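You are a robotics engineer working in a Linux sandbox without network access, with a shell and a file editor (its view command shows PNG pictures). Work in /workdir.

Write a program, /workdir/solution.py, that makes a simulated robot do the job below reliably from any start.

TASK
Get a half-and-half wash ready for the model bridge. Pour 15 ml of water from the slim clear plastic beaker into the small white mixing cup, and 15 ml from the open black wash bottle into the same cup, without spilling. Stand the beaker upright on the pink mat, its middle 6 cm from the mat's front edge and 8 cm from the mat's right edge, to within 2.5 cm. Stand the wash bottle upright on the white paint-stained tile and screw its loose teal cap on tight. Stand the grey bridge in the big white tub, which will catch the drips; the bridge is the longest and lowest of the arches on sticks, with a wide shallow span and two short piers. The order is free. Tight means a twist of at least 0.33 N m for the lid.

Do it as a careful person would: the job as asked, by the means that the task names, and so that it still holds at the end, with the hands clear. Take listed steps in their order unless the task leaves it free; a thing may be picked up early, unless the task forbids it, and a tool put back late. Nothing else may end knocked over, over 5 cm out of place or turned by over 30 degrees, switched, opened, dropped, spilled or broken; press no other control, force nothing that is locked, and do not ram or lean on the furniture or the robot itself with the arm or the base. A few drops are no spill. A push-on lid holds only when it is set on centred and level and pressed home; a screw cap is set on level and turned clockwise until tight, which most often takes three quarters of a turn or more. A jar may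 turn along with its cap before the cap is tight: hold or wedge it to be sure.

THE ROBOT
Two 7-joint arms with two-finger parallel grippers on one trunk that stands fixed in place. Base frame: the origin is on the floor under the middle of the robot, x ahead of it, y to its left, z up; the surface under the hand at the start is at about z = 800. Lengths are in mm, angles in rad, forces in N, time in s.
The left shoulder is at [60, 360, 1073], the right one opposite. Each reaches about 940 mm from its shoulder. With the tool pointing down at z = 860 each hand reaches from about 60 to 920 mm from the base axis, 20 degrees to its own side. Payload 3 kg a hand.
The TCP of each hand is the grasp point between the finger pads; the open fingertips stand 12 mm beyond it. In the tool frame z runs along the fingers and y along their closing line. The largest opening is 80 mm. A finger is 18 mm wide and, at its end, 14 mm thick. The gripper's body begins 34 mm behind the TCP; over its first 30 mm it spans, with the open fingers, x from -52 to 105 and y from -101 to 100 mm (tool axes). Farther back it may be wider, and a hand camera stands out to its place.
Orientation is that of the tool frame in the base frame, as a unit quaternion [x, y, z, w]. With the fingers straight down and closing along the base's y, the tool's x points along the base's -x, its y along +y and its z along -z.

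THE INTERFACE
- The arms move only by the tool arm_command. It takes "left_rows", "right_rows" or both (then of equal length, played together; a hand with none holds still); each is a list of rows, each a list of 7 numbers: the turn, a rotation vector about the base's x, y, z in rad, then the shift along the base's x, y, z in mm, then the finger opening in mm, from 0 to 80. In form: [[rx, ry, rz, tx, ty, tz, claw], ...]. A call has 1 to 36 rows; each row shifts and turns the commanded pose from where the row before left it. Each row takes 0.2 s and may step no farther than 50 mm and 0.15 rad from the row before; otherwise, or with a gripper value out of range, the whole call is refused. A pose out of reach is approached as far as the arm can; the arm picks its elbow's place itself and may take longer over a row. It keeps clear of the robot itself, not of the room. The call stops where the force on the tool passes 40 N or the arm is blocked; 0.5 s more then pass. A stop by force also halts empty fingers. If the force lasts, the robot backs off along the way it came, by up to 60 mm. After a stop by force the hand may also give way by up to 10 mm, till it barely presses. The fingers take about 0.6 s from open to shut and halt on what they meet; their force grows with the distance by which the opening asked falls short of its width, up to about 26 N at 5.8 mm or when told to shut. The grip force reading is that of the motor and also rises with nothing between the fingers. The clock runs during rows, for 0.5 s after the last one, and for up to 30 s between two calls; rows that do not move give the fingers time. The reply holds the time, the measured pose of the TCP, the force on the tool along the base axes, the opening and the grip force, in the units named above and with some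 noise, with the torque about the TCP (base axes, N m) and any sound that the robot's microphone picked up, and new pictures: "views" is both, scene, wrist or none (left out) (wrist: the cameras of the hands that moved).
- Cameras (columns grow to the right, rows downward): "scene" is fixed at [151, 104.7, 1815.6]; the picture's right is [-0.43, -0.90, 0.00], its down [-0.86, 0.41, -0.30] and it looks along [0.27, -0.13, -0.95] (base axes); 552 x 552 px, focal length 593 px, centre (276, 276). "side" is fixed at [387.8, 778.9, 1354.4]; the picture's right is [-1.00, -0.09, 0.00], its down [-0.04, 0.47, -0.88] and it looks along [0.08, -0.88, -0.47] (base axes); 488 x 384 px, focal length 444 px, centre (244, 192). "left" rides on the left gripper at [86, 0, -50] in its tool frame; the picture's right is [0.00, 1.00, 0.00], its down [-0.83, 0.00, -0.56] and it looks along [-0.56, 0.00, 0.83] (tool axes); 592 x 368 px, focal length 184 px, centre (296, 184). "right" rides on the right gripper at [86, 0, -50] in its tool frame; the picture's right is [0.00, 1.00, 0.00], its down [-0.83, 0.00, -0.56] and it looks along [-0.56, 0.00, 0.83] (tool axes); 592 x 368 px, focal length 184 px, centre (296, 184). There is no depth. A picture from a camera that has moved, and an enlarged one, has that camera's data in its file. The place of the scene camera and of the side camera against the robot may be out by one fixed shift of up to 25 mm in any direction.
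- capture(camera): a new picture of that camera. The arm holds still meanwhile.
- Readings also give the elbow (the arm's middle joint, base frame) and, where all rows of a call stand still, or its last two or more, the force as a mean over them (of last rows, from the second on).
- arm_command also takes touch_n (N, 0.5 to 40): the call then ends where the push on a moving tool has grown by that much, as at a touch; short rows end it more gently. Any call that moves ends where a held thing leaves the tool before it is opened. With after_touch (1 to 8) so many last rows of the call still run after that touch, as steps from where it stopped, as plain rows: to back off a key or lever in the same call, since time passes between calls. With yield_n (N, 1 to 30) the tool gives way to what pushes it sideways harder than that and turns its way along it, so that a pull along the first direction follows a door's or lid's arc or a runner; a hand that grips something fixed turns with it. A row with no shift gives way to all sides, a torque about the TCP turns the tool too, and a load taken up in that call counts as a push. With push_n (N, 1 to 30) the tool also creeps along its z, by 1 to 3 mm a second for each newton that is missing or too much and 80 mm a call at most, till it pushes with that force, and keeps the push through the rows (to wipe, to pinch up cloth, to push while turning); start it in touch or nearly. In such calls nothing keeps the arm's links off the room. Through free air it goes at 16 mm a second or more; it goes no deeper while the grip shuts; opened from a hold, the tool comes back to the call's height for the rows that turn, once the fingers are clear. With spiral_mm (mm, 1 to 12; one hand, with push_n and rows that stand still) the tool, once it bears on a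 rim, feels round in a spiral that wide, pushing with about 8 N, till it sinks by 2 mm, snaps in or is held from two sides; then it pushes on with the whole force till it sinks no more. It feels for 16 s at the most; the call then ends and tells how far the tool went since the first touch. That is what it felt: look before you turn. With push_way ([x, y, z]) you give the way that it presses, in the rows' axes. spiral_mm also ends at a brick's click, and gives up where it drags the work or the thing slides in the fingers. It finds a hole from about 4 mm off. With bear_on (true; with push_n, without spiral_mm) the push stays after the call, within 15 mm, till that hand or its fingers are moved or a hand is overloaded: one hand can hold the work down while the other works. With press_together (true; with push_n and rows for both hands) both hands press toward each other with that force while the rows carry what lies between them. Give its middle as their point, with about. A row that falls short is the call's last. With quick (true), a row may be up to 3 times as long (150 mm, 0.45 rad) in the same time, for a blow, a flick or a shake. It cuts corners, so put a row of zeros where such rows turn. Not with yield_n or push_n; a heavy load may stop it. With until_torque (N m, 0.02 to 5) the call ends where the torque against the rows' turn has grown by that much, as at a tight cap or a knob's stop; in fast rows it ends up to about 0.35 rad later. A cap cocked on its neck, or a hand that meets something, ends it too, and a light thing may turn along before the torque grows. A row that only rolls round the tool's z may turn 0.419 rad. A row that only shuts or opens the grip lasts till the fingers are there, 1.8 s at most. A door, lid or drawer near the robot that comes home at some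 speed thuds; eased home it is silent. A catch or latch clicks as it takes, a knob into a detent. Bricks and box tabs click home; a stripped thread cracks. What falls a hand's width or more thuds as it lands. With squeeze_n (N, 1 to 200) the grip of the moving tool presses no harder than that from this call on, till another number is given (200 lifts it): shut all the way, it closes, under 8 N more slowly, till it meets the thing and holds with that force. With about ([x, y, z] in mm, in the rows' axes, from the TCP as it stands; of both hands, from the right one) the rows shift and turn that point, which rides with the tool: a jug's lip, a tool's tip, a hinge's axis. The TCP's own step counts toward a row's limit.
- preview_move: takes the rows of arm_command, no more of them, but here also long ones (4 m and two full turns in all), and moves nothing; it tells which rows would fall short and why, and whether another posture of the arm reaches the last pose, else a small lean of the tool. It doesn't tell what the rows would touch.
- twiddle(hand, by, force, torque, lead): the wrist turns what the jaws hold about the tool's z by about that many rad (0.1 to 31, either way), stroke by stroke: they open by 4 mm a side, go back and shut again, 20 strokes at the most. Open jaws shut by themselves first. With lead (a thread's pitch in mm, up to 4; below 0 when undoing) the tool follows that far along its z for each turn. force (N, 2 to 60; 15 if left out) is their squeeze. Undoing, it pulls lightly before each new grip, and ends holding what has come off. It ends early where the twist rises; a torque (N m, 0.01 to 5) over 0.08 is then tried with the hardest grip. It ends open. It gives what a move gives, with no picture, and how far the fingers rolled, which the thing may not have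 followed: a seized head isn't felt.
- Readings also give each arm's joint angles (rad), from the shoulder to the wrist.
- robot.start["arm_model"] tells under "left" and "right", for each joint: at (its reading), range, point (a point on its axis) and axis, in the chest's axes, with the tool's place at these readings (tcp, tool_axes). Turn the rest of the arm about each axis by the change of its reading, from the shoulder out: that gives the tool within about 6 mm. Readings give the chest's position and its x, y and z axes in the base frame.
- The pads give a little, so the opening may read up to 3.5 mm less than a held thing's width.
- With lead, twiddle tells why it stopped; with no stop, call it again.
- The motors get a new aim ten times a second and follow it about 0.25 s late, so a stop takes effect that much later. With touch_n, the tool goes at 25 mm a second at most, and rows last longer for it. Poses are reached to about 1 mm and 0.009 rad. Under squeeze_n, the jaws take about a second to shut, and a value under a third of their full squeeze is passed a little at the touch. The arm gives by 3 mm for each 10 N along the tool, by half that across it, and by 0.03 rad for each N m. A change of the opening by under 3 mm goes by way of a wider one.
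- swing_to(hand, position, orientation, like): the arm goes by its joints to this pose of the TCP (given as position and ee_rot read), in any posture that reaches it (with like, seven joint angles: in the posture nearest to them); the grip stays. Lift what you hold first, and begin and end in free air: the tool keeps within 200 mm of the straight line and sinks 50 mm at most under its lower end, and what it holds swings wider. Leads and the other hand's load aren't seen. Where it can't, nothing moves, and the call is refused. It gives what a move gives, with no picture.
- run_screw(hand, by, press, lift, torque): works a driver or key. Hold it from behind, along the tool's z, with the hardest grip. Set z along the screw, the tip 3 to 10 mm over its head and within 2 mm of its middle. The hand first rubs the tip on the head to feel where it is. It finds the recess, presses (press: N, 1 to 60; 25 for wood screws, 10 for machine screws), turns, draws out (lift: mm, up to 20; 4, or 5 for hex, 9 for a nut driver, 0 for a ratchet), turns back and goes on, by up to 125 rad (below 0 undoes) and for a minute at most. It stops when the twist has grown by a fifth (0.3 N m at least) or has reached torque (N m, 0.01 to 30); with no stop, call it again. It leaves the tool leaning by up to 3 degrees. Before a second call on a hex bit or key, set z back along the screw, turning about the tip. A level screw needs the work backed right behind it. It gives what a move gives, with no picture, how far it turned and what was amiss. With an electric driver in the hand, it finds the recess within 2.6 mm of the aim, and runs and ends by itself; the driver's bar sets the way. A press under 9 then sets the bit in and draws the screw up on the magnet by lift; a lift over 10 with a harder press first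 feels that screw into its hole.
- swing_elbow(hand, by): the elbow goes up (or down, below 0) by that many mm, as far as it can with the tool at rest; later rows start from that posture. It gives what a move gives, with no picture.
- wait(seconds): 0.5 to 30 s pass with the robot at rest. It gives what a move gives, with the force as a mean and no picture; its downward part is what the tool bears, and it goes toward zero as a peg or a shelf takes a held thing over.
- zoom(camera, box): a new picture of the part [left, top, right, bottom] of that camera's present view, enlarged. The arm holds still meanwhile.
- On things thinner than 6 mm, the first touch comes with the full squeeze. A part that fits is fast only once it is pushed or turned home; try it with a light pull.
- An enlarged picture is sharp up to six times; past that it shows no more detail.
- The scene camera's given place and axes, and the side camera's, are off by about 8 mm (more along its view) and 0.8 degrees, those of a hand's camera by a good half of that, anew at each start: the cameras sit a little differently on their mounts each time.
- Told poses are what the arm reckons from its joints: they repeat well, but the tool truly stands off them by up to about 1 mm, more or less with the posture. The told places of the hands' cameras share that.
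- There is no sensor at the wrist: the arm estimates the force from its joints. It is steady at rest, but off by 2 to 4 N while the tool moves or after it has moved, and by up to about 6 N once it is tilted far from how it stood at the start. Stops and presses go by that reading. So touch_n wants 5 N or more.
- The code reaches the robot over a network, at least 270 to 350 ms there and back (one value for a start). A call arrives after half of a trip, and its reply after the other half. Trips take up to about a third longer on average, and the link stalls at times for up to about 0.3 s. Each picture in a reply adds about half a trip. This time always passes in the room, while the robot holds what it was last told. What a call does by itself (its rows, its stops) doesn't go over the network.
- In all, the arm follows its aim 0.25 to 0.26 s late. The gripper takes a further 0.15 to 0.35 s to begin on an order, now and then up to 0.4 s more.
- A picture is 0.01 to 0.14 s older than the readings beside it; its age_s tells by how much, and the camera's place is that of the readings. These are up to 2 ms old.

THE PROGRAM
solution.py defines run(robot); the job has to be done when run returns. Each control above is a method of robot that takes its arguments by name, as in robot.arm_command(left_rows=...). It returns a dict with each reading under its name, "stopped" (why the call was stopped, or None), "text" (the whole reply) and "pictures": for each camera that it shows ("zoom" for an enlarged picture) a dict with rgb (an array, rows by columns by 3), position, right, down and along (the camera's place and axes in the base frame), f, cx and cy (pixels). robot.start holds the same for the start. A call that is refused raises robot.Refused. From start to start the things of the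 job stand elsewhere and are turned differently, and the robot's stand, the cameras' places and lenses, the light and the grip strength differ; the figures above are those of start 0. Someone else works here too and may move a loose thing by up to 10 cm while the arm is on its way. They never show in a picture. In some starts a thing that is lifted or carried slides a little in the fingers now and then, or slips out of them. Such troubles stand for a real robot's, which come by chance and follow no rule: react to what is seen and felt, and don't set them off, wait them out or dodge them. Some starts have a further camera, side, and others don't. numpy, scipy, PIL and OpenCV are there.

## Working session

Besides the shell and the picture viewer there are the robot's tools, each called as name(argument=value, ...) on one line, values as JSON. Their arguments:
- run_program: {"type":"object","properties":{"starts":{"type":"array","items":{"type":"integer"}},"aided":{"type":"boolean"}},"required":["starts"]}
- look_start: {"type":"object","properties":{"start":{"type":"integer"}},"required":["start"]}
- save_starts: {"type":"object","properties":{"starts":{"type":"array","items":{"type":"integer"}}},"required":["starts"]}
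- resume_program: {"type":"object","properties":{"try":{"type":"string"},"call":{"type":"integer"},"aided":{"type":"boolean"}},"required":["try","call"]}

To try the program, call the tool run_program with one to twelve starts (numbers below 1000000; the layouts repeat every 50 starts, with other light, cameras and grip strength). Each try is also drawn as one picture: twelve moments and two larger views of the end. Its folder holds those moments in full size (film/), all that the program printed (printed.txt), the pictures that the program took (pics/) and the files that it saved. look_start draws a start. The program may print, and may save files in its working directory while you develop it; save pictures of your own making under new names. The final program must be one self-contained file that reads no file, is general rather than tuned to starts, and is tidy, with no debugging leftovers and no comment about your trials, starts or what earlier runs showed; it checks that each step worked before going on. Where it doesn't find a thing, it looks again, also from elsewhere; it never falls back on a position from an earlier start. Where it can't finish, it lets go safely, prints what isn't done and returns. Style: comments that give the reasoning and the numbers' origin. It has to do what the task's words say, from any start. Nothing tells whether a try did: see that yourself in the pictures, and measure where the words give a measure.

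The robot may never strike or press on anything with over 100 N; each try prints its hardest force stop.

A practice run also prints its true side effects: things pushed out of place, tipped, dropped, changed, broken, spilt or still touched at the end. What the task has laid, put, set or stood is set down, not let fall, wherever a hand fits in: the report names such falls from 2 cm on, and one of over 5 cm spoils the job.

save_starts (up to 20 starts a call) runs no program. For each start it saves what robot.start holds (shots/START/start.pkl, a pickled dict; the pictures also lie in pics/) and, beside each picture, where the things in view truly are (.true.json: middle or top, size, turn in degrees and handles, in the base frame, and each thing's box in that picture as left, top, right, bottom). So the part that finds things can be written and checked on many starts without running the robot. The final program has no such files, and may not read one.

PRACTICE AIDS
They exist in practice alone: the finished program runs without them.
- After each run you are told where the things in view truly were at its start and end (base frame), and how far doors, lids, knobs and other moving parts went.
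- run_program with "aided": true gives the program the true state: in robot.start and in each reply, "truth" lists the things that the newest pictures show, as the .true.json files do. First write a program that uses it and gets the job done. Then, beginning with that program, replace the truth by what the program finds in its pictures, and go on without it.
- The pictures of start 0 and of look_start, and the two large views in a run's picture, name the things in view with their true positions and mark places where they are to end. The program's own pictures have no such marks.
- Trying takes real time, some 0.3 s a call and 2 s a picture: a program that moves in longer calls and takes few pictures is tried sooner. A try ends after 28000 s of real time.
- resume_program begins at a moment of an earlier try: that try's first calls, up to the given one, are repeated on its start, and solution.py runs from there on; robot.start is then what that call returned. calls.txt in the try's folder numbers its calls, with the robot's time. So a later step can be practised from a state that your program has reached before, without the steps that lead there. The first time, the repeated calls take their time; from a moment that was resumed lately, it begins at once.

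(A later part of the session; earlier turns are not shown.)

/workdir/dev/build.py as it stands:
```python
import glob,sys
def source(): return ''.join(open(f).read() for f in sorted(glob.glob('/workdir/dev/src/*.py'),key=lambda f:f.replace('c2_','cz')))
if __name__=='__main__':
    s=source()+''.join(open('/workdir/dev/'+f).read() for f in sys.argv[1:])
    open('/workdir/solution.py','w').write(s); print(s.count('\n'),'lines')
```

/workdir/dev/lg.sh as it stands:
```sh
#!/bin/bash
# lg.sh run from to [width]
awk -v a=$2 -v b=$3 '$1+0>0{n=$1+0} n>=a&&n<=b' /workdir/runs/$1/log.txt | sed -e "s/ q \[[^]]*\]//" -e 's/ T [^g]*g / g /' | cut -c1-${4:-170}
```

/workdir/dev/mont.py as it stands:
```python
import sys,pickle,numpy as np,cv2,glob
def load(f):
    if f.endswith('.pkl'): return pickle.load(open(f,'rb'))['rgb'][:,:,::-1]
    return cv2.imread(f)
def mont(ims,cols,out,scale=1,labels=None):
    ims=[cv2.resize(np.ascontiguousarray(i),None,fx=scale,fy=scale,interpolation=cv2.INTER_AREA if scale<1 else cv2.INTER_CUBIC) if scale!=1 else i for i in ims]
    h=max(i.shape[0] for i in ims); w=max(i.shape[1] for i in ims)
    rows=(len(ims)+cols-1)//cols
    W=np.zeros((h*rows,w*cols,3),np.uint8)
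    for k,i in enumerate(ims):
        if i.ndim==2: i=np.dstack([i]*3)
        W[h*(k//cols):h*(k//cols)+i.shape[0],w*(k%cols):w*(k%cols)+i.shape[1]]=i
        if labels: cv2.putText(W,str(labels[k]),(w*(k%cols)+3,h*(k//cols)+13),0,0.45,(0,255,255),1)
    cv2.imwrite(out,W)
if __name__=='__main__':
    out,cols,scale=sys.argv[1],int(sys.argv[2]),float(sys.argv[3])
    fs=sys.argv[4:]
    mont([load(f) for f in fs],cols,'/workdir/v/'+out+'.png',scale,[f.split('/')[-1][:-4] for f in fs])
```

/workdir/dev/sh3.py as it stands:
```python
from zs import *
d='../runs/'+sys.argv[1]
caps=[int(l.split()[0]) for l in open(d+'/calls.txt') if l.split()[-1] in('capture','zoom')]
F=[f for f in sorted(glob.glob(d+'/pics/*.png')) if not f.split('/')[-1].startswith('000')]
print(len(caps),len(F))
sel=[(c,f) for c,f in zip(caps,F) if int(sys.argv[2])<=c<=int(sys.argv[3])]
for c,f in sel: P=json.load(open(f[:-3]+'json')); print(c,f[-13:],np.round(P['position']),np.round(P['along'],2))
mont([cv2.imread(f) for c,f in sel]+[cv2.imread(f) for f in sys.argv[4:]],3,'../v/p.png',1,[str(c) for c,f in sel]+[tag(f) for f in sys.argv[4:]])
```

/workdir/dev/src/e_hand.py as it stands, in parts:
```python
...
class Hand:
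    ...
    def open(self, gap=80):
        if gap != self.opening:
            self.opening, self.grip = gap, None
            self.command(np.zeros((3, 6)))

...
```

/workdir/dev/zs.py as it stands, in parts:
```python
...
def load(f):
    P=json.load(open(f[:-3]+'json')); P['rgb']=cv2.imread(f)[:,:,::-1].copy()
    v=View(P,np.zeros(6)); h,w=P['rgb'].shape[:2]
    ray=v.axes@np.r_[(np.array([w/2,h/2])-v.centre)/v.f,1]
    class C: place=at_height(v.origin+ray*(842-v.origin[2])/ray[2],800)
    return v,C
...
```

```bash
cd /workdir/dev; cat zs.py | head -30; python3 - <<'E'
import glob,json,numpy as np
F=sorted(glob.glob('../runs/050_start246/pics/*.json'))
for f in F[45:66]:
    P=json.load(open(f)); print(f[-15:],np.round(P['position']),np.round(P['along'],2))
E
```

```text
import glob,json,pickle,re,os,sys
from build import source
exec(source())
from mont import mont
def load(f):
    P=json.load(open(f[:-3]+'json')); P['rgb']=cv2.imread(f)[:,:,::-1].copy()
    v=View(P,np.zeros(6)); h,w=P['rgb'].shape[:2]
    ray=v.axes@np.r_[(np.array([w/2,h/2])-v.centre)/v.f,1]
    class C: place=at_height(v.origin+ray*(842-v.origin[2])/ray[2],800)
    return v,C
def files(pat): return [f for f in sorted(glob.glob('../runs/%s/pics/*zoom.png'%pat)) if json.load(open(f[:-3]+'json'))['position'][2]<1100]
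def tag(f): return f[8:11]+'/'+f.split('start')[1][:3]+'/'+f.split('/')[-1][:3]
def z_of(ml): return 3.5+(-.8365+np.sqrt(.8365**2+4*.01235*ml))/(2*.01235)
def unwrap(v,rim,z,step=2): 
    z=z[:,None,None]; uv=v.pixel(rim+(z-42)*UP+(16+z/7)*unit(np.arange(0,360,step))).astype(np.float32)
    return cv2.remap(v.rgb,uv,None,cv2.INTER_CUBIC)
def panel(f,ml=None):
    v,C=load(f); rim=find_rim(v,C)
    if rim is None: return np.zeros((10,10,3),np.uint8),tag(f)
    if ml is None: ml=read_level(v,C,45,True)
    z=np.arange(48,0,-1/6)
    im=unwrap(v,rim,z)[:,:,::-1]; im=np.uint8(255*(im/np.percentile(im,99)).clip(0,1)**.6)
    L,B,Pk,_=v.sample(rim+(z[:,None,None]-42)*UP+(16+z[:,None,None]/7)*unit(np.arange(0,360,2)))
    g=np.full((len(z),130,3),255,np.uint8); l=np.median(L,1); b=np.median(B,1)
    for t in range(0,48,5): g[(48-t)*6-1]=200 if t%10 else 140
    cv2.polylines(g,[np.int32(np.c_[125+(l-l.max())*45,np.arange(len(z))])],False,(0,0,0))
    cv2.polylines(g,[np.int32(np.c_[80+(b-b[36])*200,np.arange(len(z))])],False,(255,0,0))
    im=np.hstack([im,g])
    if ml is not None: im[int((48-z_of(ml))*6),::5]=(0,0,255)
    return im,tag(f)+' %s'%(ml and round(ml,1))
s/185_left.json [ 540.  289. 1070.] [ 0.38  0.22 -0.9 ]
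s/190_left.json [777. 244. 973.] [ 0.01  0.   -1.  ]
s/192_left.json [826. 232. 949.] [ 0.02 -0.01 -1.  ]
s/201_left.json [627. 266. 974.] [ 0.02  0.   -1.  ]
s/206_left.json [602. 251. 960.] [-0.06  0.24 -0.97]
s/208_left.json [614. 205. 934.] [-0.07  0.24 -0.97]
s/214_left.json [ 396.  494. 1032.] [ 0.13 -0.21 -0.97]
s/220_left.json [ 284.  121. 1165.] [ 0.41 -0.01 -0.91]
s/222_left.json [ 350.  247. 1112.] [ 0.05 -0.32 -0.95]
s/224_left.json [ 390.  270. 1119.] [ 0.04  0.21 -0.98]
s/227_left.json [ 288.  373. 1167.] [ 0.37 -0.06 -0.93]
/231_right.json [ 284. -121. 1164.] [ 0.41  0.01 -0.91]
/233_right.json [ 348. -250. 1112.] [ 0.06  0.32 -0.95]
/235_right.json [ 390. -270. 1119.] [ 0.04 -0.21 -0.98]
/237_right.json [ 288. -374. 1168.] [ 0.37  0.07 -0.93]
s/241_left.json [ 541.  288. 1070.] [ 0.38  0.22 -0.9 ]
s/244_left.json [ 613.  271. 1027.] [ 0.16  0.09 -0.98]
s/246_left.json [ 388.  220. 1121.] [ 0.01  0.   -1.  ]
s/251_left.json [ 284.  260. 1165.] [ 0.41  0.   -0.91]
s/253_left.json [ 388.  388. 1111.] [ 0.06 -0.32 -0.94]
s/255_left.json [ 350.  410. 1119.] [ 0.04  0.21 -0.98]
```

```bash
cd /workdir/dev; python3 - <<'E'
import cv2
from mont import mont
d='../runs/050_start246/pics/'
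N=['208_left','214_left','222_left','224_left','246_left','255_left']
mont([cv2.imread(d+n+'.png') for n in N],3,'../v/p.png',1,N)
E
```

```text
(no output)
```

View /workdir/v/p.png

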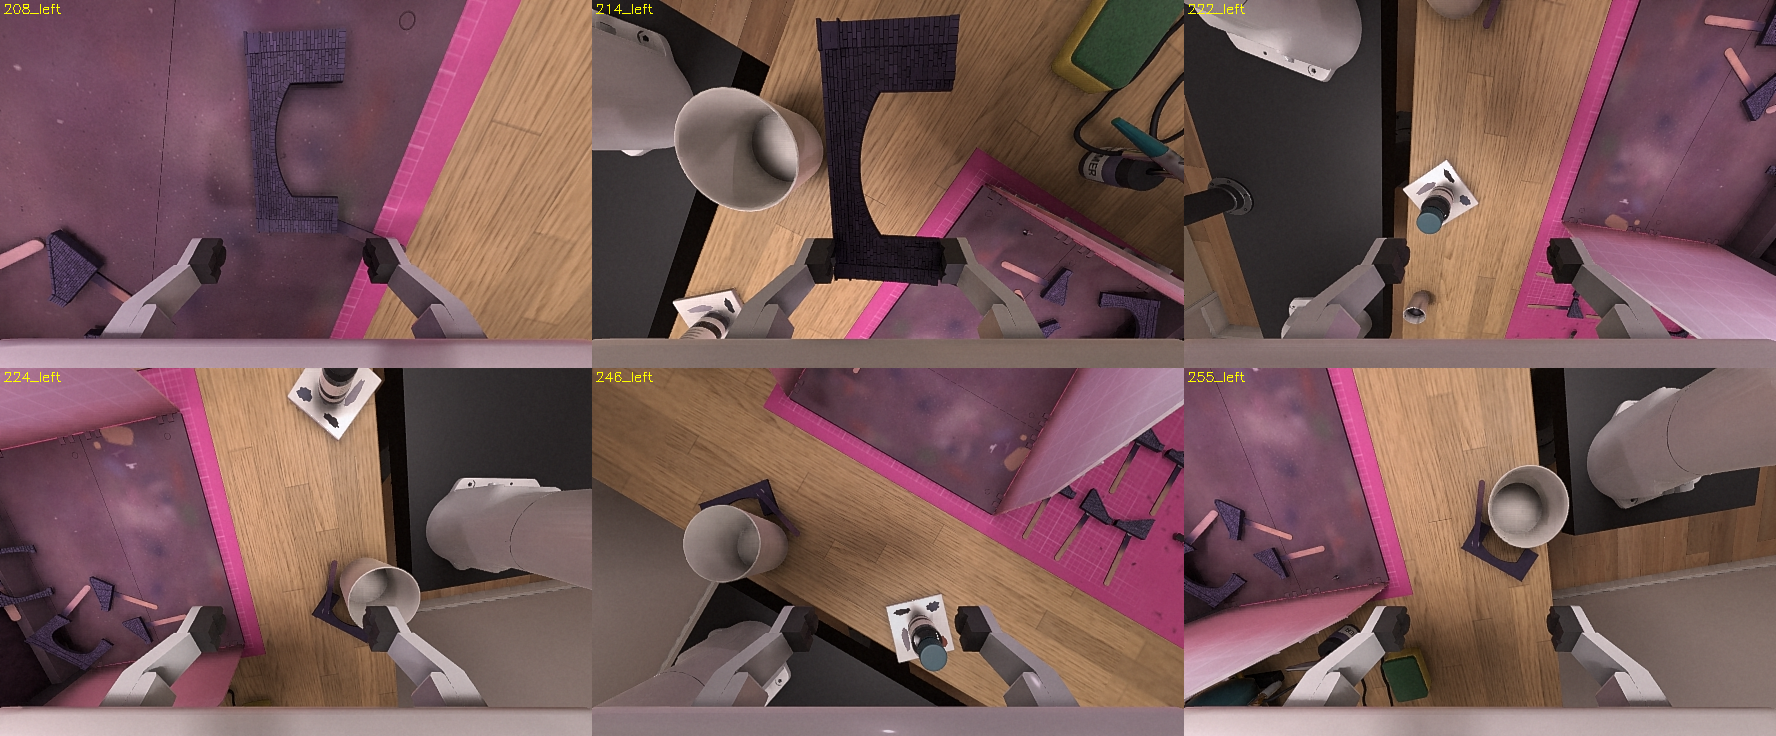

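run_program(starts=[252,253,254,255,256,257,258,259,260,261])

```text
start 252: the program ran to its end; ended at 493 s after 193 calls; force stops 0; side effects: none; picture: runs/052_start252/film.png
truly, at the start (base frame, mm): water beaker middle [405.0, -203.0, 836.0], turned 138.0 degrees; mixing cup middle [344.0, -345.0, 821.0], turned -110.0 degrees; craft mat middle [850.0, -30.0, 792.0], turned -90.0 degrees; wash bottle middle [375.0, -99.0, 845.0], turned -34.0 degrees; palette tile middle [466.0, 53.0, 803.0], turned -166.0 degrees; low model bridge arch middle [821.0, 109.0, 810.0], turned -104.0 degrees; slop tub middle [424.0, 275.0, 840.0], turned 176.0 degrees; booth fan switch middle [756.0, 92.0, 1181.0], turned to -24.0 degrees (shut -24.0, open 24.0); booth light switch middle [770.0, 38.0, 1181.0], turned to 24.0 degrees (shut -24.0, open 24.0); left-hand brick wing wall middle [782.0, 274.0, 811.0], turned -121.0 degrees; left-hand stone wing wall middle [737.0, 335.0, 811.0], turned -85.0 degrees; right-hand stone wing wall middle [645.0, -82.0, 806.0], turned -88.0 degrees; lid middle [370.0, 120.0, 808.0], turned -90.0 degrees; flat paintbrush middle [705.0, -390.0, 806.0], turned 86.0 degrees; stone tunnel portal middle [928.0, 205.0, 833.0], turned -92.0 degrees; left-hand brick wing wall middle [645.0, -224.0, 806.0], turned -87.0 degrees
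truly, at the end (base frame, mm): water beaker middle [611.0, -419.0, 838.0], turned -57.0 degrees; mixing cup middle [344.0, -345.0, 821.0], turned -110.0 degrees; craft mat middle [850.0, -30.0, 792.0], turned -90.0 degrees; wash bottle middle [464.0, 53.0, 852.0], turned -3.0 degrees; palette tile middle [466.0, 53.0, 803.0], turned -166.0 degrees; low model bridge arch middle [432.0, 225.0, 859.0], turned 53.0 degrees; slop tub middle [424.0, 275.0, 840.0], turned 176.0 degrees
truly, parts that move: booth fan switch turns from -24 (shut) to 24 (open) degrees: -24 at the start, -24 to -24 on the way, -24 at the end; booth light switch turns from -24 (shut) to 24 (open) degrees: 24 at the start, 24 to 24 on the way, 24 at the end; airbrush trigger slides from 0 (shut) to 4 (open) mm: -0 at the start, -0 to -0 on the way, -0 at the end; small spray bottle trigger turns from 0 (shut) to 20 (open) degrees: -0 at the start, -0 to -0 on the way, -0 at the end
The cup shows 14.4 ml from the bottle.
The cup shows 14.7 ml from the beaker.
The cap is tight at 0.43 N m.

start 253: the program ran to its end; ended at 555 s after 228 calls; force stops 0; side effects: none; picture: runs/052_start253/film.png
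truly, at the start (base frame, mm): water beaker middle [382.0, -531.0, 836.0], turned 14.0 degrees; mixing cup middle [349.0, -181.0, 821.0], turned -143.0 degrees; craft mat middle [850.0, -30.0, 792.0], turned -90.0 degrees; wash bottle middle [317.0, 54.0, 845.0], turned -42.0 degrees; palette tile middle [435.0, -56.0, 803.0], turned 27.0 degrees; low model bridge arch middle [821.0, 109.0, 810.0], turned -104.0 degrees; slop tub middle [463.0, 117.0, 840.0], turned 107.0 degrees; booth fan switch middle [756.0, 92.0, 1181.0], turned to -24.0 degrees (shut -24.0, open 24.0); booth light switch middle [770.0, 38.0, 1181.0], turned to 24.0 degrees (shut -24.0, open 24.0); left-hand brick wing wall middle [645.0, -224.0, 806.0], turned -87.0 degrees; flat paintbrush middle [705.0, -390.0, 806.0], turned 86.0 degrees; left-hand brick wing wall middle [782.0, 273.0, 811.0], turned -121.0 degrees; right-hand brick wing wall middle [640.0, -155.0, 806.0], turned -93.0 degrees; right-hand stone wing wall middle [645.0, -82.0, 806.0], turned -88.0 degrees; left-hand stone wing wall middle [737.0, 335.0, 811.0], turned -85.0 degrees; stone tunnel portal middle [928.0, 205.0, 833.0], turned -92.0 degrees
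truly, at the end (base frame, mm): water beaker middle [609.0, -420.0, 838.0], turned 179.0 degrees; mixing cup middle [349.0, -181.0, 821.0], turned -143.0 degrees; craft mat middle [850.0, -30.0, 792.0], turned -90.0 degrees; wash bottle middle [436.0, -57.0, 852.0], turned 80.0 degrees; palette tile middle [435.0, -56.0, 803.0], turned 27.0 degrees; low model bridge arch middle [415.0, 115.0, 860.0], turned -45.0 degrees; slop tub middle [463.0, 117.0, 840.0], turned 107.0 degrees; small spray bottle trigger middle [651.0, 800.0, 980.0], turned to -0.0 degrees (shut 0.0, open 20.0); small spray bottle middle [620.0, 800.0, 912.0], turned 180.0 degrees
truly, parts that move: booth fan switch turns from -24 (shut) to 24 (open) degrees: -24 at the start, -24 to -24 on the way, -24 at the end; booth light switch turns from -24 (shut) to 24 (open) degrees: 24 at the start, 24 to 24 on the way, 24 at the end; airbrush trigger slides from 0 (shut) to 4 (open) mm: -0 at the start, -0 to -0 on the way, -0 at the end; small spray bottle trigger turns from 0 (shut) to 20 (open) degrees: -0 at the start, -0 to -0 on the way, -0 at the end
The cup shows 14.5 ml from the bottle.
Trouble: the beaker has slipped out of the fingers
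The cup shows 13.9 ml from the beaker.
The cap is tight at 0.46 N m.

start 254: the program ran to its end; ended at 627 s after 240 calls; force stops 0; side effects: none; picture: runs/052_start254/film.png
truly, at the start (base frame, mm): water beaker middle [449.0, -124.0, 836.0], turned -132.0 degrees; mixing cup middle [552.0, -215.0, 821.0], turned -74.0 degrees; craft mat middle [900.0, 70.0, 792.0], turned -90.0 degrees; wash bottle middle [417.0, -19.0, 845.0], turned 96.0 degrees; palette tile middle [539.0, 134.0, 803.0], turned 76.0 degrees; low model bridge arch middle [871.0, 209.0, 810.0], turned -104.0 degrees; slop tub middle [547.0, 412.0, 840.0], turned 135.0 degrees; booth fan switch middle [806.0, 192.0, 1181.0], turned to -24.0 degrees (shut -24.0, open 24.0); booth light switch middle [820.0, 138.0, 1181.0], turned to 24.0 degrees (shut -24.0, open 24.0); lid middle [420.0, 220.0, 808.0], turned -90.0 degrees; left-hand brick wing wall middle [695.0, -124.0, 806.0], turned -87.0 degrees; flat paintbrush middle [755.0, -290.0, 806.0], turned 86.0 degrees; right-hand brick wing wall middle [690.0, -54.0, 806.0], turned -93.0 degrees
truly, at the end (base frame, mm): water beaker middle [659.0, -314.0, 838.0], turned 168.0 degrees; mixing cup middle [552.0, -215.0, 821.0], turned -74.0 degrees; craft mat middle [900.0, 70.0, 792.0], turned -90.0 degrees; wash bottle middle [538.0, 132.0, 852.0], turned 127.0 degrees; palette tile middle [539.0, 134.0, 803.0], turned 76.0 degrees; low model bridge arch middle [531.0, 448.0, 860.0], turned -118.0 degrees; slop tub middle [545.0, 409.0, 840.0], turned 136.0 degrees
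truly, parts that move: booth fan switch turns from -24 (shut) to 24 (open) degrees: -24 at the start, -24 to -24 on the way, -24 at the end; booth light switch turns from -24 (shut) to 24 (open) degrees: 24 at the start, 24 to 24 on the way, 24 at the end; airbrush trigger slides from 0 (shut) to 4 (open) mm: -0 at the start, -0 to -0 on the way, -0 at the end
The cup shows 15.3 ml from the bottle.
Trouble: the beaker has slipped out of the fingers
The cup shows 14.9 ml from the beaker.
The cap is tight at 0.52 N m.

start 255: the program ran to its end; ended at 294 s after 113 calls; force stops 0; side effects: wash pot tipped; spilled 54 ml or g; something was spilt; picture: runs/052_start255/film.png
truly, at the start (base frame, mm): water beaker middle [393.0, -92.0, 836.0], turned 89.0 degrees; mixing cup middle [415.0, -283.0, 821.0], turned 15.0 degrees; craft mat middle [850.0, 20.0, 792.0], turned -90.0 degrees; wash bottle middle [531.0, 191.0, 845.0], turned -9.0 degrees; palette tile middle [395.0, 36.0, 803.0], turned -151.0 degrees; low model bridge arch middle [821.0, 159.0, 810.0], turned -104.0 degrees; slop tub middle [346.0, 346.0, 840.0], turned 79.0 degrees; booth fan switch middle [756.0, 142.0, 1181.0], turned to -24.0 degrees (shut -24.0, open 24.0); booth light switch middle [770.0, 88.0, 1181.0], turned to 24.0 degrees (shut -24.0, open 24.0); airbrush trigger middle [667.0, 550.0, 893.0], slid to -0.0 (shut 0.0, open 4.0); right-hand brick wing wall middle [640.0, -105.0, 806.0], turned -93.0 degrees; left-hand brick wing wall middle [645.0, -174.0, 806.0], turned -87.0 degrees; right-hand stone wing wall middle [645.0, -32.0, 806.0], turned -88.0 degrees; airbrush middle [673.0, 550.0, 842.0], turned -90.0 degrees; left-hand stone wing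 wall middle [737.0, 385.0, 811.0], turned -85.0 degrees; flat paintbrush middle [705.0, -340.0, 806.0], turned 86.0 degrees
truly, at the end (base frame, mm): water beaker middle [610.0, -368.0, 838.0], turned -151.0 degrees; mixing cup middle [415.0, -283.0, 821.0], turned 15.0 degrees; craft mat middle [850.0, 20.0, 792.0], turned -90.0 degrees; wash bottle middle [485.0, 69.0, 822.0], turned -49.0 degrees; palette tile middle [395.0, 36.0, 803.0], turned -151.0 degrees; low model bridge arch middle [306.0, 324.0, 860.0], turned -20.0 degrees; slop tub middle [346.0, 346.0, 840.0], turned 79.0 degrees; sponge middle [595.0, 650.0, 816.0]
truly, parts that move: booth fan switch turns from -24 (shut) to 24 (open) degrees: -24 at the start, -24 to -24 on the way, -24 at the end; booth light switch turns from -24 (shut) to 24 (open) degrees: 24 at the start, 24 to 24 on the way, 24 at the end; airbrush trigger slides from 0 (shut) to 4 (open) mm: -0 at the start, -0 to -0 on the way, -0 at the end
Trouble: the bottle has slipped out of the fingers
Trouble: the bottle has been dropped
Trouble: the bottle has been dropped
Not done: pour 15 ml from the wash bottle
Not done: pour 15 ml of water
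Not done: cap the bottle and stand it on the tile

start 256: the program ran to its end; ended at 486 s after 189 calls; force stops 0; side effects: none; picture: runs/052_start256/film.png
truly, at the start (base frame, mm): water beaker middle [442.0, -125.0, 836.0], turned 78.0 degrees; mixing cup middle [379.0, -287.0, 821.0], turned -20.0 degrees; craft mat middle [900.0, 20.0, 792.0], turned -90.0 degrees; wash bottle middle [555.0, -75.0, 845.0], turned -109.0 degrees; palette tile middle [467.0, 88.0, 803.0], turned -92.0 degrees; low model bridge arch middle [871.0, 159.0, 810.0], turned -104.0 degrees; slop tub middle [519.0, 403.0, 840.0], turned 27.0 degrees; booth fan switch middle [806.0, 142.0, 1181.0], turned to -24.0 degrees (shut -24.0, open 24.0); booth light switch middle [820.0, 88.0, 1181.0], turned to 24.0 degrees (shut -24.0, open 24.0); flat paintbrush middle [755.0, -340.0, 806.0], turned 86.0 degrees; left-hand brick wing wall middle [695.0, -174.0, 806.0], turned -87.0 degrees; mixing cup middle [810.0, -390.0, 823.0], turned -70.0 degrees; right-hand brick wing wall middle [690.0, -104.0, 806.0], turned -93.0 degrees; lid middle [420.0, 170.0, 808.0], turned -90.0 degrees; left-hand brick wing wall middle [842.0, -188.0, 806.0], turned -92.0 degrees; right-hand stone wing wall middle [695.0, -32.0, 806.0], turned -88.0 degrees
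truly, at the end (base frame, mm): water beaker middle [658.0, -369.0, 838.0], turned -117.0 degrees; mixing cup middle [379.0, -287.0, 821.0], turned -20.0 degrees; craft mat middle [900.0, 20.0, 792.0], turned -90.0 degrees; wash bottle middle [467.0, 88.0, 852.0], turned 14.0 degrees; palette tile middle [467.0, 88.0, 803.0], turned -92.0 degrees; low model bridge arch middle [505.0, 442.0, 860.0], turned -118.0 degrees; slop tub middle [519.0, 403.0, 840.0], turned 27.0 degrees
truly, parts that move: booth fan switch turns from -24 (shut) to 24 (open) degrees: -24 at the start, -24 to -24 on the way, -24 at the end; booth light switch turns from -24 (shut) to 24 (open) degrees: 24 at the start, 24 to 24 on the way, 24 at the end; airbrush trigger slides from 0 (shut) to 4 (open) mm: -0 at the start, -0 to -0 on the way, -0 at the end; top bench drawer unit drawer slides from 0 (shut) to 475 (open) mm: 0 at the start, 0 to 0 on the way, 0 at the end
The cup shows 15.4 ml from the bottle.
The cup shows 14.5 ml from the beaker.
The cap is tight at 0.56 N m.

start 257: the program ran to its end; ended at 491 s after 191 calls; force stops 0; side effects: none; picture: runs/052_start257/film.png
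truly, at the start (base frame, mm): water beaker middle [573.0, -498.0, 836.0], turned -98.0 degrees; mixing cup middle [415.0, -148.0, 821.0], turned 23.0 degrees; craft mat middle [850.0, 20.0, 792.0], turned -90.0 degrees; wash bottle middle [495.0, -161.0, 845.0], turned 35.0 degrees; palette tile middle [376.0, -25.0, 803.0], turned 113.0 degrees; low model bridge arch middle [821.0, 159.0, 810.0], turned -104.0 degrees; slop tub middle [484.0, 394.0, 840.0], turned 82.0 degrees; booth fan switch middle [756.0, 142.0, 1181.0], turned to -24.0 degrees (shut -24.0, open 24.0); booth light switch middle [770.0, 88.0, 1181.0], turned to 24.0 degrees (shut -24.0, open 24.0); lid middle [370.0, 170.0, 808.0], turned -90.0 degrees; right-hand stone wing wall middle [645.0, -32.0, 806.0], turned -88.0 degrees; right-hand brick wing wall middle [640.0, -105.0, 806.0], turned -93.0 degrees; left-hand brick wing wall middle [645.0, -174.0, 806.0], turned -87.0 degrees
truly, at the end (base frame, mm): water beaker middle [611.0, -369.0, 838.0], turned 52.0 degrees; mixing cup middle [415.0, -148.0, 821.0], turned 23.0 degrees; craft mat middle [850.0, 20.0, 792.0], turned -90.0 degrees; wash bottle middle [373.0, -24.0, 852.0], turned 51.0 degrees; palette tile middle [376.0, -25.0, 803.0], turned 113.0 degrees; low model bridge arch middle [525.0, 375.0, 860.0], turned 107.0 degrees; slop tub middle [484.0, 394.0, 840.0], turned 83.0 degrees; sponge middle [595.0, 650.0, 816.0]
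truly, parts that move: booth fan switch turns from -24 (shut) to 24 (open) degrees: -24 at the start, -24 to -24 on the way, -24 at the end; booth light switch turns from -24 (shut) to 24 (open) degrees: 24 at the start, 24 to 24 on the way, 24 at the end; airbrush trigger slides from 0 (shut) to 4 (open) mm: -0 at the start, -0 to -0 on the way, -0 at the end; shaker cup slides from 0 (shut) to 4 (open) mm: -0 at the start, -0 to -0 on the way, -0 at the end
The cup shows 14.6 ml from the bottle.
The cup shows 14.6 ml from the beaker.
The cap is tight at 0.56 N m.

start 258: the program ran to its end; ended at 462 s after 183 calls; force stops 0; side effects: none; picture: runs/052_start258/film.png
truly, at the start (base frame, mm): water beaker middle [564.0, -507.0, 836.0], turned -122.0 degrees; mixing cup middle [488.0, -134.0, 821.0], turned -47.0 degrees; craft mat middle [850.0, 20.0, 792.0], turned -90.0 degrees; wash bottle middle [331.0, 71.0, 845.0], turned -24.0 degrees; palette tile middle [491.0, 160.0, 805.0], turned -167.0 degrees; low model bridge arch middle [821.0, 159.0, 810.0], turned -104.0 degrees; slop tub middle [434.0, 320.0, 840.0], turned -87.0 degrees; booth fan switch middle [756.0, 142.0, 1181.0], turned to -24.0 degrees (shut -24.0, open 24.0); booth light switch middle [770.0, 88.0, 1181.0], turned to 24.0 degrees (shut -24.0, open 24.0); left-hand brick wing wall middle [645.0, -174.0, 806.0], turned -87.0 degrees; flat paintbrush middle [705.0, -340.0, 806.0], turned 86.0 degrees; right-hand brick wing wall middle [640.0, -105.0, 806.0], turned -93.0 degrees; mixing cup middle [760.0, -390.0, 823.0], turned -70.0 degrees; left-hand brick wing wall middle [792.0, -188.0, 806.0], turned -92.0 degrees; lid middle [370.0, 170.0,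 808.0], turned -90.0 degrees; right-hand stone wing wall middle [645.0, -32.0, 806.0], turned -88.0 degrees
truly, at the end (base frame, mm): water beaker middle [610.0, -369.0, 838.0], turned 58.0 degrees; mixing cup middle [488.0, -134.0, 821.0], turned -47.0 degrees; craft mat middle [850.0, 20.0, 792.0], turned -90.0 degrees; wash bottle middle [487.0, 159.0, 853.0], turned -4.0 degrees; palette tile middle [491.0, 160.0, 805.0], turned -167.0 degrees; low model bridge arch middle [448.0, 280.0, 860.0], turned 61.0 degrees; slop tub middle [434.0, 320.0, 840.0], turned -87.0 degrees; sponge middle [595.0, 650.0, 816.0]
truly, parts that move: booth fan switch turns from -24 (shut) to 24 (open) degrees: -24 at the start, -24 to -24 on the way, -24 at the end; booth light switch turns from -24 (shut) to 24 (open) degrees: 24 at the start, 24 to 24 on the way, 24 at the end; airbrush trigger slides from 0 (shut) to 4 (open) mm: -0 at the start, -0 to -0 on the way, -0 at the end
The cup shows 15.5 ml from the bottle.
The cup shows 14.8 ml from the beaker.
The cap is tight at 0.47 N m.

start 259: the program ran to its end; ended at 502 s after 192 calls; force stops 0; side effects: none; picture: runs/052_start259/film.png
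truly, at the start (base frame, mm): water beaker middle [420.0, -363.0, 836.0], turned 41.0 degrees; mixing cup middle [367.0, -260.0, 821.0], turned -153.0 degrees; craft mat middle [850.0, 20.0, 792.0], turned -90.0 degrees; wash bottle middle [329.0, -103.0, 845.0], turned 108.0 degrees; palette tile middle [378.0, 8.0, 803.0], turned -149.0 degrees; low model bridge arch middle [821.0, 159.0, 810.0], turned -104.0 degrees; slop tub middle [452.0, 288.0, 840.0], turned 154.0 degrees; booth fan switch middle [756.0, 142.0, 1181.0], turned to -24.0 degrees (shut -24.0, open 24.0); booth light switch middle [770.0, 88.0, 1181.0], turned to 24.0 degrees (shut -24.0, open 24.0); flat paintbrush middle [705.0, -340.0, 806.0], turned 86.0 degrees; lid middle [370.0, 170.0, 808.0], turned -90.0 degrees; mixing cup middle [760.0, -390.0, 823.0], turned -70.0 degrees; left-hand brick wing wall middle [645.0, -174.0, 806.0], turned -87.0 degrees; right-hand stone wing wall middle [645.0, -32.0, 806.0], turned -88.0 degrees; rinse jar middle [810.0, -520.0, 842.0], turned -90.0 degrees
truly, at the end (base frame, mm): water beaker middle [609.0, -368.0, 838.0], turned 130.0 degrees; mixing cup middle [367.0, -260.0, 821.0], turned -153.0 degrees; craft mat middle [850.0, 20.0, 792.0], turned -90.0 degrees; wash bottle middle [379.0, 7.0, 852.0], turned -98.0 degrees; palette tile middle [378.0, 8.0, 803.0], turned -149.0 degrees; low model bridge arch middle [483.0, 259.0, 860.0], turned 90.0 degrees; slop tub middle [452.0, 288.0, 840.0], turned 154.0 degrees
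truly, parts that move: booth fan switch turns from -24 (shut) to 24 (open) degrees: -24 at the start, -24 to -24 on the way, -24 at the end; booth light switch turns from -24 (shut) to 24 (open) degrees: 24 at the start, 24 to 24 on the way, 24 at the end; airbrush trigger slides from 0 (shut) to 4 (open) mm: -0 at the start, -0 to -0 on the way, -0 at the end
The cup shows 15.1 ml from the bottle.
The cup shows 14.9 ml from the beaker.
The cap is tight at 0.47 N m.

start 260: the program ran to its end; ended at 629 s after 244 calls; force stops 0; side effects: none; picture: runs/052_start260/film.png
truly, at the start (base frame, mm): water beaker middle [368.0, -205.0, 836.0], turned -10.0 degrees; mixing cup middle [408.0, -128.0, 821.0], turned 117.0 degrees; craft mat middle [900.0, 170.0, 792.0], turned -90.0 degrees; wash bottle middle [511.0, 3.0, 845.0], turned -12.0 degrees; palette tile middle [392.0, 103.0, 803.0], turned 132.0 degrees; low model bridge arch middle [872.0, 309.0, 810.0], turned -104.0 degrees; slop tub middle [543.0, 288.0, 840.0], turned -3.0 degrees; lid middle [420.0, 320.0, 808.0], turned -90.0 degrees; flat paintbrush middle [755.0, -190.0, 806.0], turned 86.0 degrees; mixing cup middle [810.0, -240.0, 823.0], turned -70.0 degrees; rinse jar middle [860.0, -370.0, 842.0], turned -90.0 degrees; left-hand brick wing wall middle [695.0, -24.0, 806.0], turned -87.0 degrees; right-hand stone wing wall middle [695.0, 118.0, 806.0], turned -88.0 degrees
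truly, at the end (base frame, mm): water beaker middle [659.0, -220.0, 838.0], turned -24.0 degrees; mixing cup middle [408.0, -128.0, 821.0], turned 117.0 degrees; craft mat middle [900.0, 170.0, 792.0], turned -90.0 degrees; wash bottle middle [392.0, 101.0, 852.0], turned 130.0 degrees; palette tile middle [392.0, 103.0, 803.0], turned 132.0 degrees; low model bridge arch middle [531.0, 329.0, 860.0], turned -120.0 degrees; slop tub middle [543.0, 288.0, 840.0], turned -2.0 degrees
truly, parts that move: top bench drawer unit drawer slides from 0 (shut) to 475 (open) mm: 0 at the start, 0 to 0 on the way, 0 at the end; shaker cup slides from 0 (shut) to 4 (open) mm: -0 at the start, -0 to -0 on the way, -0 at the end; airbrush trigger slides from 0 (shut) to 4 (open) mm: -0 at the start, -0 to -0 on the way, -0 at the end
The cup shows 15.7 ml from the bottle.
The cup shows 14.2 ml from the beaker.
Trouble: the cap has slid in the fingers
The cap is tight at 0.53 N m.
Trouble: the bridge has slipped out of the fingers

start 261: the program ran to its end; ended at 612 s after 229 calls; force stops 1, the hardest at 40 N; side effects: none; picture: runs/052_start261/film.png
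truly, at the start (base frame, mm): water beaker middle [416.0, -155.0, 836.0], turned -80.0 degrees; mixing cup middle [305.0, -362.0, 821.0], turned 155.0 degrees; craft mat middle [800.0, -30.0, 792.0], turned -90.0 degrees; wash bottle middle [461.0, 114.0, 845.0], turned -51.0 degrees; palette tile middle [304.0, -96.0, 803.0], turned -73.0 degrees; low model bridge arch middle [771.0, 109.0, 810.0], turned -104.0 degrees; slop tub middle [297.0, 341.0, 840.0], turned -124.0 degrees; booth light switch middle [720.0, 38.0, 1181.0], turned to 24.0 degrees (shut -24.0, open 24.0); left-hand brick wing wall middle [595.0, -224.0, 806.0], turned -87.0 degrees; left-hand brick wing wall middle [732.0, 273.0, 811.0], turned -121.0 degrees; flat paintbrush middle [655.0, -390.0, 806.0], turned 86.0 degrees; left-hand stone wing wall middle [687.0, 335.0, 811.0], turned -85.0 degrees; right-hand brick wing wall middle [590.0, -155.0, 806.0], turned -93.0 degrees; mixing cup middle [710.0, -440.0, 823.0], turned -70.0 degrees; lid middle [320.0, 120.0, 808.0], turned -90.0 degrees; left-hand brick wing wall middle [742.0, -238.0, 806.0], turned -92.0 degrees
truly, at the end (base frame, mm): water beaker middle [561.0, -422.0, 838.0], turned 69.0 degrees; mixing cup middle [305.0, -362.0, 821.0], turned 155.0 degrees; craft mat middle [800.0, -30.0, 792.0], turned -90.0 degrees; wash bottle middle [304.0, -97.0, 852.0], turned -145.0 degrees; palette tile middle [304.0, -96.0, 803.0], turned -73.0 degrees; low model bridge arch middle [264.0, 316.0, 860.0], turned -13.0 degrees; slop tub middle [298.0, 340.0, 840.0], turned -123.0 degrees; small spray bottle trigger middle [601.0, 800.0, 980.0], turned to -0.0 degrees (shut 0.0, open 20.0); small spray bottle middle [570.0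, 800.0, 912.0], turned 180.0 degrees; sponge middle [545.0, 600.0, 816.0]
truly, parts that move: booth light switch turns from -24 (shut) to 24 (open) degrees: 24 at the start, 24 to 24 on the way, 24 at the end; airbrush trigger slides from 0 (shut) to 4 (open) mm: -0 at the start, -0 to -0 on the way, -0 at the end; small spray bottle trigger turns from 0 (shut) to 20 (open) degrees: -0 at the start, -0 to -0 on the way, -0 at the end
The cup shows 14.4 ml from the bottle.
The cup shows 13.9 ml from the beaker.
The cap is tight at 0.43 N m.
Trouble: the left hand met something on its way
```

```bash
cd /workdir/dev; sed -n 22,52p ../runs/052_start255/calls.txt | tr '\n' ';'; echo; python3 sh3.py 052_start255 26 46; sed -n 170,229p ../runs/052_start261/calls.txt | tr '\n' ';'
```

```text
22 43.9 s arm_command;23 44.2 s capture;24 46.8 s swing_to;25 69.7 s swing_to;26 72.7 s swing_to;27 74.2 s arm_command;28 74.6 s capture;29 76.4 s arm_command;30 76.8 s capture;31 79.1 s arm_command;32 81.3 s arm_command;33 83.0 s arm_command;34 83.4 s capture;35 85.7 s arm_command;36 89.0 s arm_command;37 91.1 s arm_command;38 93.9 s swing_to;39 96.7 s swing_to;40 99.5 s swing_to;41 100.9 s arm_command;42 101.3 s capture;43 105.1 s arm_command;44 105.5 s capture;45 111.1 s arm_command;46 111.5 s capture;47 115.3 s arm_command;48 115.7 s capture;49 118.0 s swing_to;50 120.8 s swing_to;51 122.3 s arm_command;52 122.6 s capture;
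34 34
28 036_right.png [ 457.  211. 1044.] [ 0.44 -0.11 -0.89]
30 039_right.png [482. 206. 990.] [ 0.45 -0.12 -0.89]
34 044_right.png [526. 192. 990.] [ 0.45 -0.12 -0.89]
42 /054_left.png [ 284.  120. 1165.] [ 0.41 -0.   -0.91]
44 /057_left.png [ 409.  250. 1111.] [ 0.06 -0.32 -0.94]
46 /060_left.png [ 412.  270. 1119.] [ 0.03  0.21 -0.98]
170 447.8 s swing_to;171 453.5 s swing_to;172 455.0 s arm_command;173 455.4 s capture;174 459.1 s arm_command;175 459.5 s capture;176 464.9 s arm_command;177 465.3 s capture;178 469.2 s arm_command;179 469.6 s capture;180 472.0 s swing_to;181 477.0 s swing_to;182 478.7 s arm_command;183 479.0 s capture;184 482.7 s arm_command;185 483.1 s capture;186 488.7 s arm_command;187 489.2 s capture;188 493.1 s arm_command;189 493.5 s capture;190 496.5 s swing_to;191 507.5 s swing_to;192 510.5 s swing_to;193 510.9 s capture;194 531.6 s swing_to;195 533.3 s arm_command;196 536.2 s arm_command;197 536.6 s capture;198 538.6 s arm_command;199 539.0 s capture;200 541.2 s arm_command;201 543.4 s arm_command;202 545.1 s arm_command;203 548.0 s arm_command;204 551.0 s arm_command;205 552.9 s arm_command;206 554.7 s arm_command;207 555.1 s capture;208 557.5 s arm_command;209 560.3 s swing_to;210 562.1 s swing_to;211 564.7 s swing_to;212 566.6 s arm_command;213 568.5 s arm_command;214 569.0 s capture;215 570.9 s arm_command;216 571.3 s capture;217 574.3 s arm_command;218 576.5 s arm_command;219 578.7 s arm_command;220 585.5 s arm_command;221 585.9 s capture;222 591.5 s arm_command;223 591.9 s capture;224 599.4 s arm_command;225 601.3 s arm_command;226 603.2 s arm_command;227 605.4 s arm_command;228 605.8 s capture;229 612.0 s swing_to;
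```

View /workdir/v/p.png

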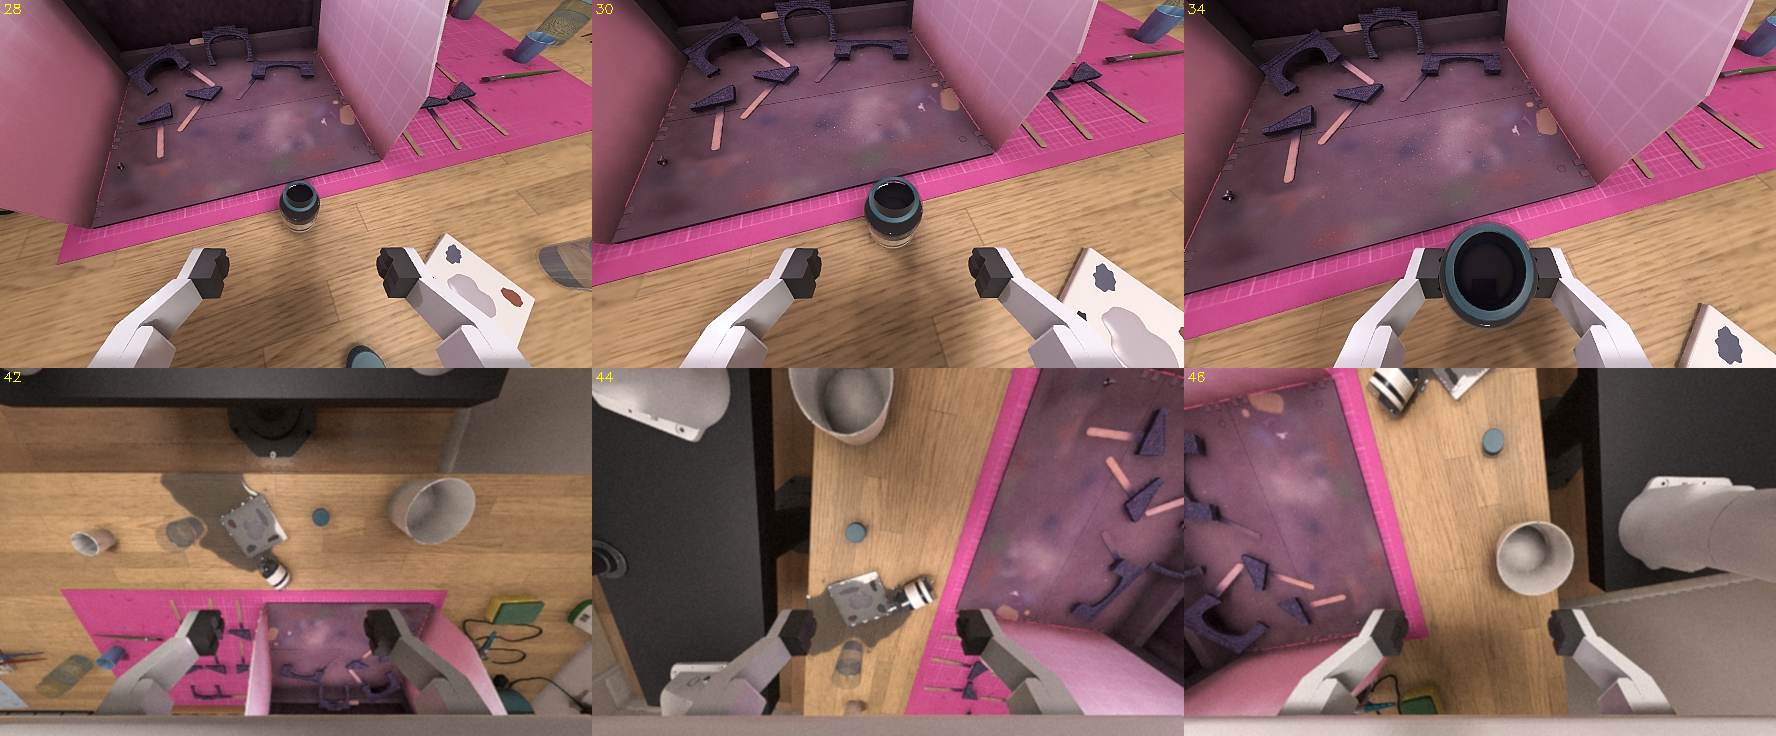

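```bash
cd /workdir/dev; bash lg.sh 047_start235 30 38 210 | grep -v "search\|plan"; echo; sed -n '/^class Vessel/,/^def /p' src/c2_things.py; echo; grep -h "HELD" ../runs/04[0-9]_*/log.txt | grep -i "pour\|lift_off" | sed 's/.*HELD//' | awk '{gsub(/[\[\]]/," "); if ($3<-3) print}' | cut -c1-60 | uniq | head -30
```

```text
30 take/look/picture r 
31 fetch/take/go r 68.0 [514.1, -227.4, 855.3] F [-3.8, 1.5, 1.8] g 80.0 0.1 
32 take/_sh/shut r 70.2 [514.3, -227.6, 855.3] F [-3.9, 1.4, 1.3] g 43.3 35.1 
33 take/lift_off/go r 71.8 [512.9, -227.2, 889.6] F [-3.1, 0.9, -0.3] g 43.3 34.4  BOTTLE[ 510 -226  879]-20.0/0
34 take/lift_off/picture r  HELD [-0.4 -0.4 -0.7] tilt 0/0
35 fetch/take/go r 75.2 [513.2, -227.3, 960.0] F [-5.0, -0.2, 0.8] g 0.0 27.4 stopped in row 6 (right hand): the held thing left the tool BOTTLE[ 493 -262  822]-26.0/90
36 recover/open r 77.2 [513.2, -227.3, 960.0] F [-5.1, 0.0, 0.7] g 80.0 0.1 
37 park/swing/swing r 80.3 [249.7, -680.5, 1099.8] F [-0.2, 0.1, -0.2] g 80.0 0.1 
38 tour/swing/swing l 83.1 [359.3, 119.5, 1100.0] F [0.6, 0.5, -0.1] g 80.0 0.0 

class Vessel(Round):
    """What is poured from. mouth is its radius at the lip, flare the lean of its wall below the lip.

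    It is held over the cup at the tilt ready and begins to run at the tilt onset. shift is where
    its mouth last showed in the hand, against where it was gripped to be.
    """

    def __init__(self, name, radius, height, low, high, mouth, flare, ready, onset, **colour):
        super().__init__(name, radius, height, low, high, **colour)
        self.mouth, self.flare, self.ready, self.onset = mouth, flare, ready, onset
        self.poured, self.shift = 0.0, None

    def lip(self, tilt):
        """How far short of the cup's middle the lip is at that tilt, and how high above the table.

        It pours near the middle, so that a dribble down the wall still lands inside; when ready it
        draws back for the camera. Its wall stays 5 mm from the cup's rim, its foot 12 from the table.
        """
        short, a = np.interp(tilt, (self.ready, self.onset - 3), (16, 4)), np.radians(tilt)
        over_rim = CUP_HEIGHT + (CUP_RADIUS - short) / np.tan(a + np.radians(self.flare)) + 5 / np.sin(a)
        return short, np.maximum(over_rim, self.height * np.cos(a) + (self.radius - self.mouth) * np.sin(a) + 12)

    def tilt_for(self, ml):
        """The tilt of a dip that gives so much more.

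        Flow over a lip goes about with the square of the volume e above it, so that a dip lets
        e - 1 / (1 / e + DRAIN) out.
        """
        above = ml / 2 + np.sqrt(ml ** 2 / 4 + ml / DRAIN)
        return self.onset + (self.poured + above) / RATE

    def learn(self, wanted, shown):
        """Book a dip that was to give the ml wanted, and correct the onset by the total that the cup shows.

        Dip and reading both scatter by about 1 ml, so a small difference is split between them.
        No correction may overshoot the measure by itself.
        """
        poured = max(shown + np.clip((self.poured + wanted - shown) / 2, -1, 1), 0)
        miss = self.tilt_for(wanted) - self.tilt_for(max(poured - self.poured, 0))
        self.onset += min(miss, (MEASURE + 1 - poured) / RATE, PIVOT)
        self.poured = poured

    def done(self):
        return self.poured > MEASURE - 1.2      # less than that is within the reading's error


class Bottle(Vessel):
    COLLAR = np.vstack([r * unit(np.arange(0, 360, 10)) for r in (14.8, 16.2)]) + 73.5 * UP

    def search(self, views, places):
        """Its outline changes with its level; from close by, the teal collar under its neck gives its axis."""
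        place, yaw, match = super().search(views, places)
        if match > 0 and len(views) == 1 and norm(views[0].origin - place) < 320:
            for pitch in (1.0, 0.2):
                span = pitch * np.arange(-8, 9)
                near = place + grid(span, span, 0).reshape(-1, 3)
                _, blue, _, free = views[0].sample(near[:, None] + self.COLLAR)
                place = near[(blue @ free.min(0) - 0.01 * norm(near - place)).argmax()]
        return place, yaw, match


class Fallen(Thing):
    """The capped bottle on its side. Its place is under the cap's middle; its x runs from foot to cap."""

    AXIS = 22                               # its height above the table
    yaws = np.arange(0, 360, 5.0)

    def __init__(self):
        super().__init__("fallen bottle", 22, 44, blue=(0.7, 1.5), dark=(-0.6, 2), step=0.35)
        self.spheres = np.array([(x, 0, self.AXIS, 25) for x in (-70, -48, -26, -6)], float)
        self.core = 5 * unit(np.arange(0, 360, 45)) + self.AXIS * UP

    def columns(self):
        return [(self.place + x * unit(self.yaw) + self.height * UP, 26) for x in self.spheres[:, 0]]

    def outline(self, eye, places, yaws):
        """The sides of body and cap, and the point of each end that shows farthest out."""
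        along, cap = unit(yaws)[:, None], places[:, None] + self.AXIS * UP
        side = np.cross(cap - eye, along)
        side /= norm(side)[..., None]
        x = np.tile(np.r_[-80:-29:10, -5:6:5], 2)[:, None]
        radius = np.where(x < -20, 22, 17) * np.repeat([[1], [-1]], len(x) // 2, 0)
        ends, outward = cap + along * [[8], [-86]], along * [[1], [-1]]
        ends += np.cross(side, outward) * np.sign(((ends - eye) * along).sum(-1, keepdims=True)) * [[17], [22]]
        points = np.hstack([cap + x * along + radius * side, ends])
        normals = np.hstack([np.sign(radius) * side, outward])
        weights = np.tile(np.r_[np.ones(len(x)), 3, 3], (len(places), 1))
        return points, normals, weights, places[:, None] + self.core


def find_rim(view, cup):

   0.4 -0.3 -4.6  tilt 39/40
   1.1 -0.  -5.   tilt 36/40
   0.8  0.1 -5.3  tilt 37/40
   1.5 -0.3 -4.   tilt 7/10
   1.4  0.6 -5.2  tilt 37/40
   2.2  0.6 -7.1  tilt 3/10
    1.8   1.6 -19.1  tilt 30/30
```

```bash
cd /workdir/dev; sed -n 135,170p ../runs/052_start261/calls.txt | tr '\n' ';'; echo; python3 sh3.py 052_start261 150 170
```

```text
135 357.0 s arm_command;136 357.4 s capture;137 359.9 s arm_command;138 360.3 s capture;139 362.0 s arm_command;140 364.6 s arm_command;141 366.4 s arm_command;142 368.6 s arm_command;143 371.9 s swing_to;144 374.9 s arm_command;145 375.4 s capture;146 377.6 s arm_command;147 384.4 s arm_command;148 386.3 s arm_command;149 388.4 s arm_command;150 388.8 s capture;151 391.5 s swing_to;152 393.7 s swing_to;153 396.6 s swing_to;154 399.6 s swing_to;155 402.0 s swing_to;156 404.4 s swing_to;157 406.1 s arm_command;158 406.5 s capture;159 426.0 s swing_to;160 428.0 s arm_command;161 430.9 s arm_command;162 431.3 s capture;163 433.5 s arm_command;164 433.9 s capture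;165 436.2 s arm_command;166 438.2 s arm_command;167 440.1 s arm_command;168 443.2 s arm_command;169 445.6 s swing_to;170 447.8 s swing_to;
61 61
150 /182_left.png [ 304. -182. 1055.] [-0.    0.57 -0.82]
158 /191_left.png [ 539.  189. 1070.] [ 0.38  0.21 -0.9 ]
162 /196_left.png [775. 145. 974.] [ 0.01 -0.   -1.  ]
164 /198_left.png [824. 134. 949.] [ 0.01 -0.   -1.  ]
```

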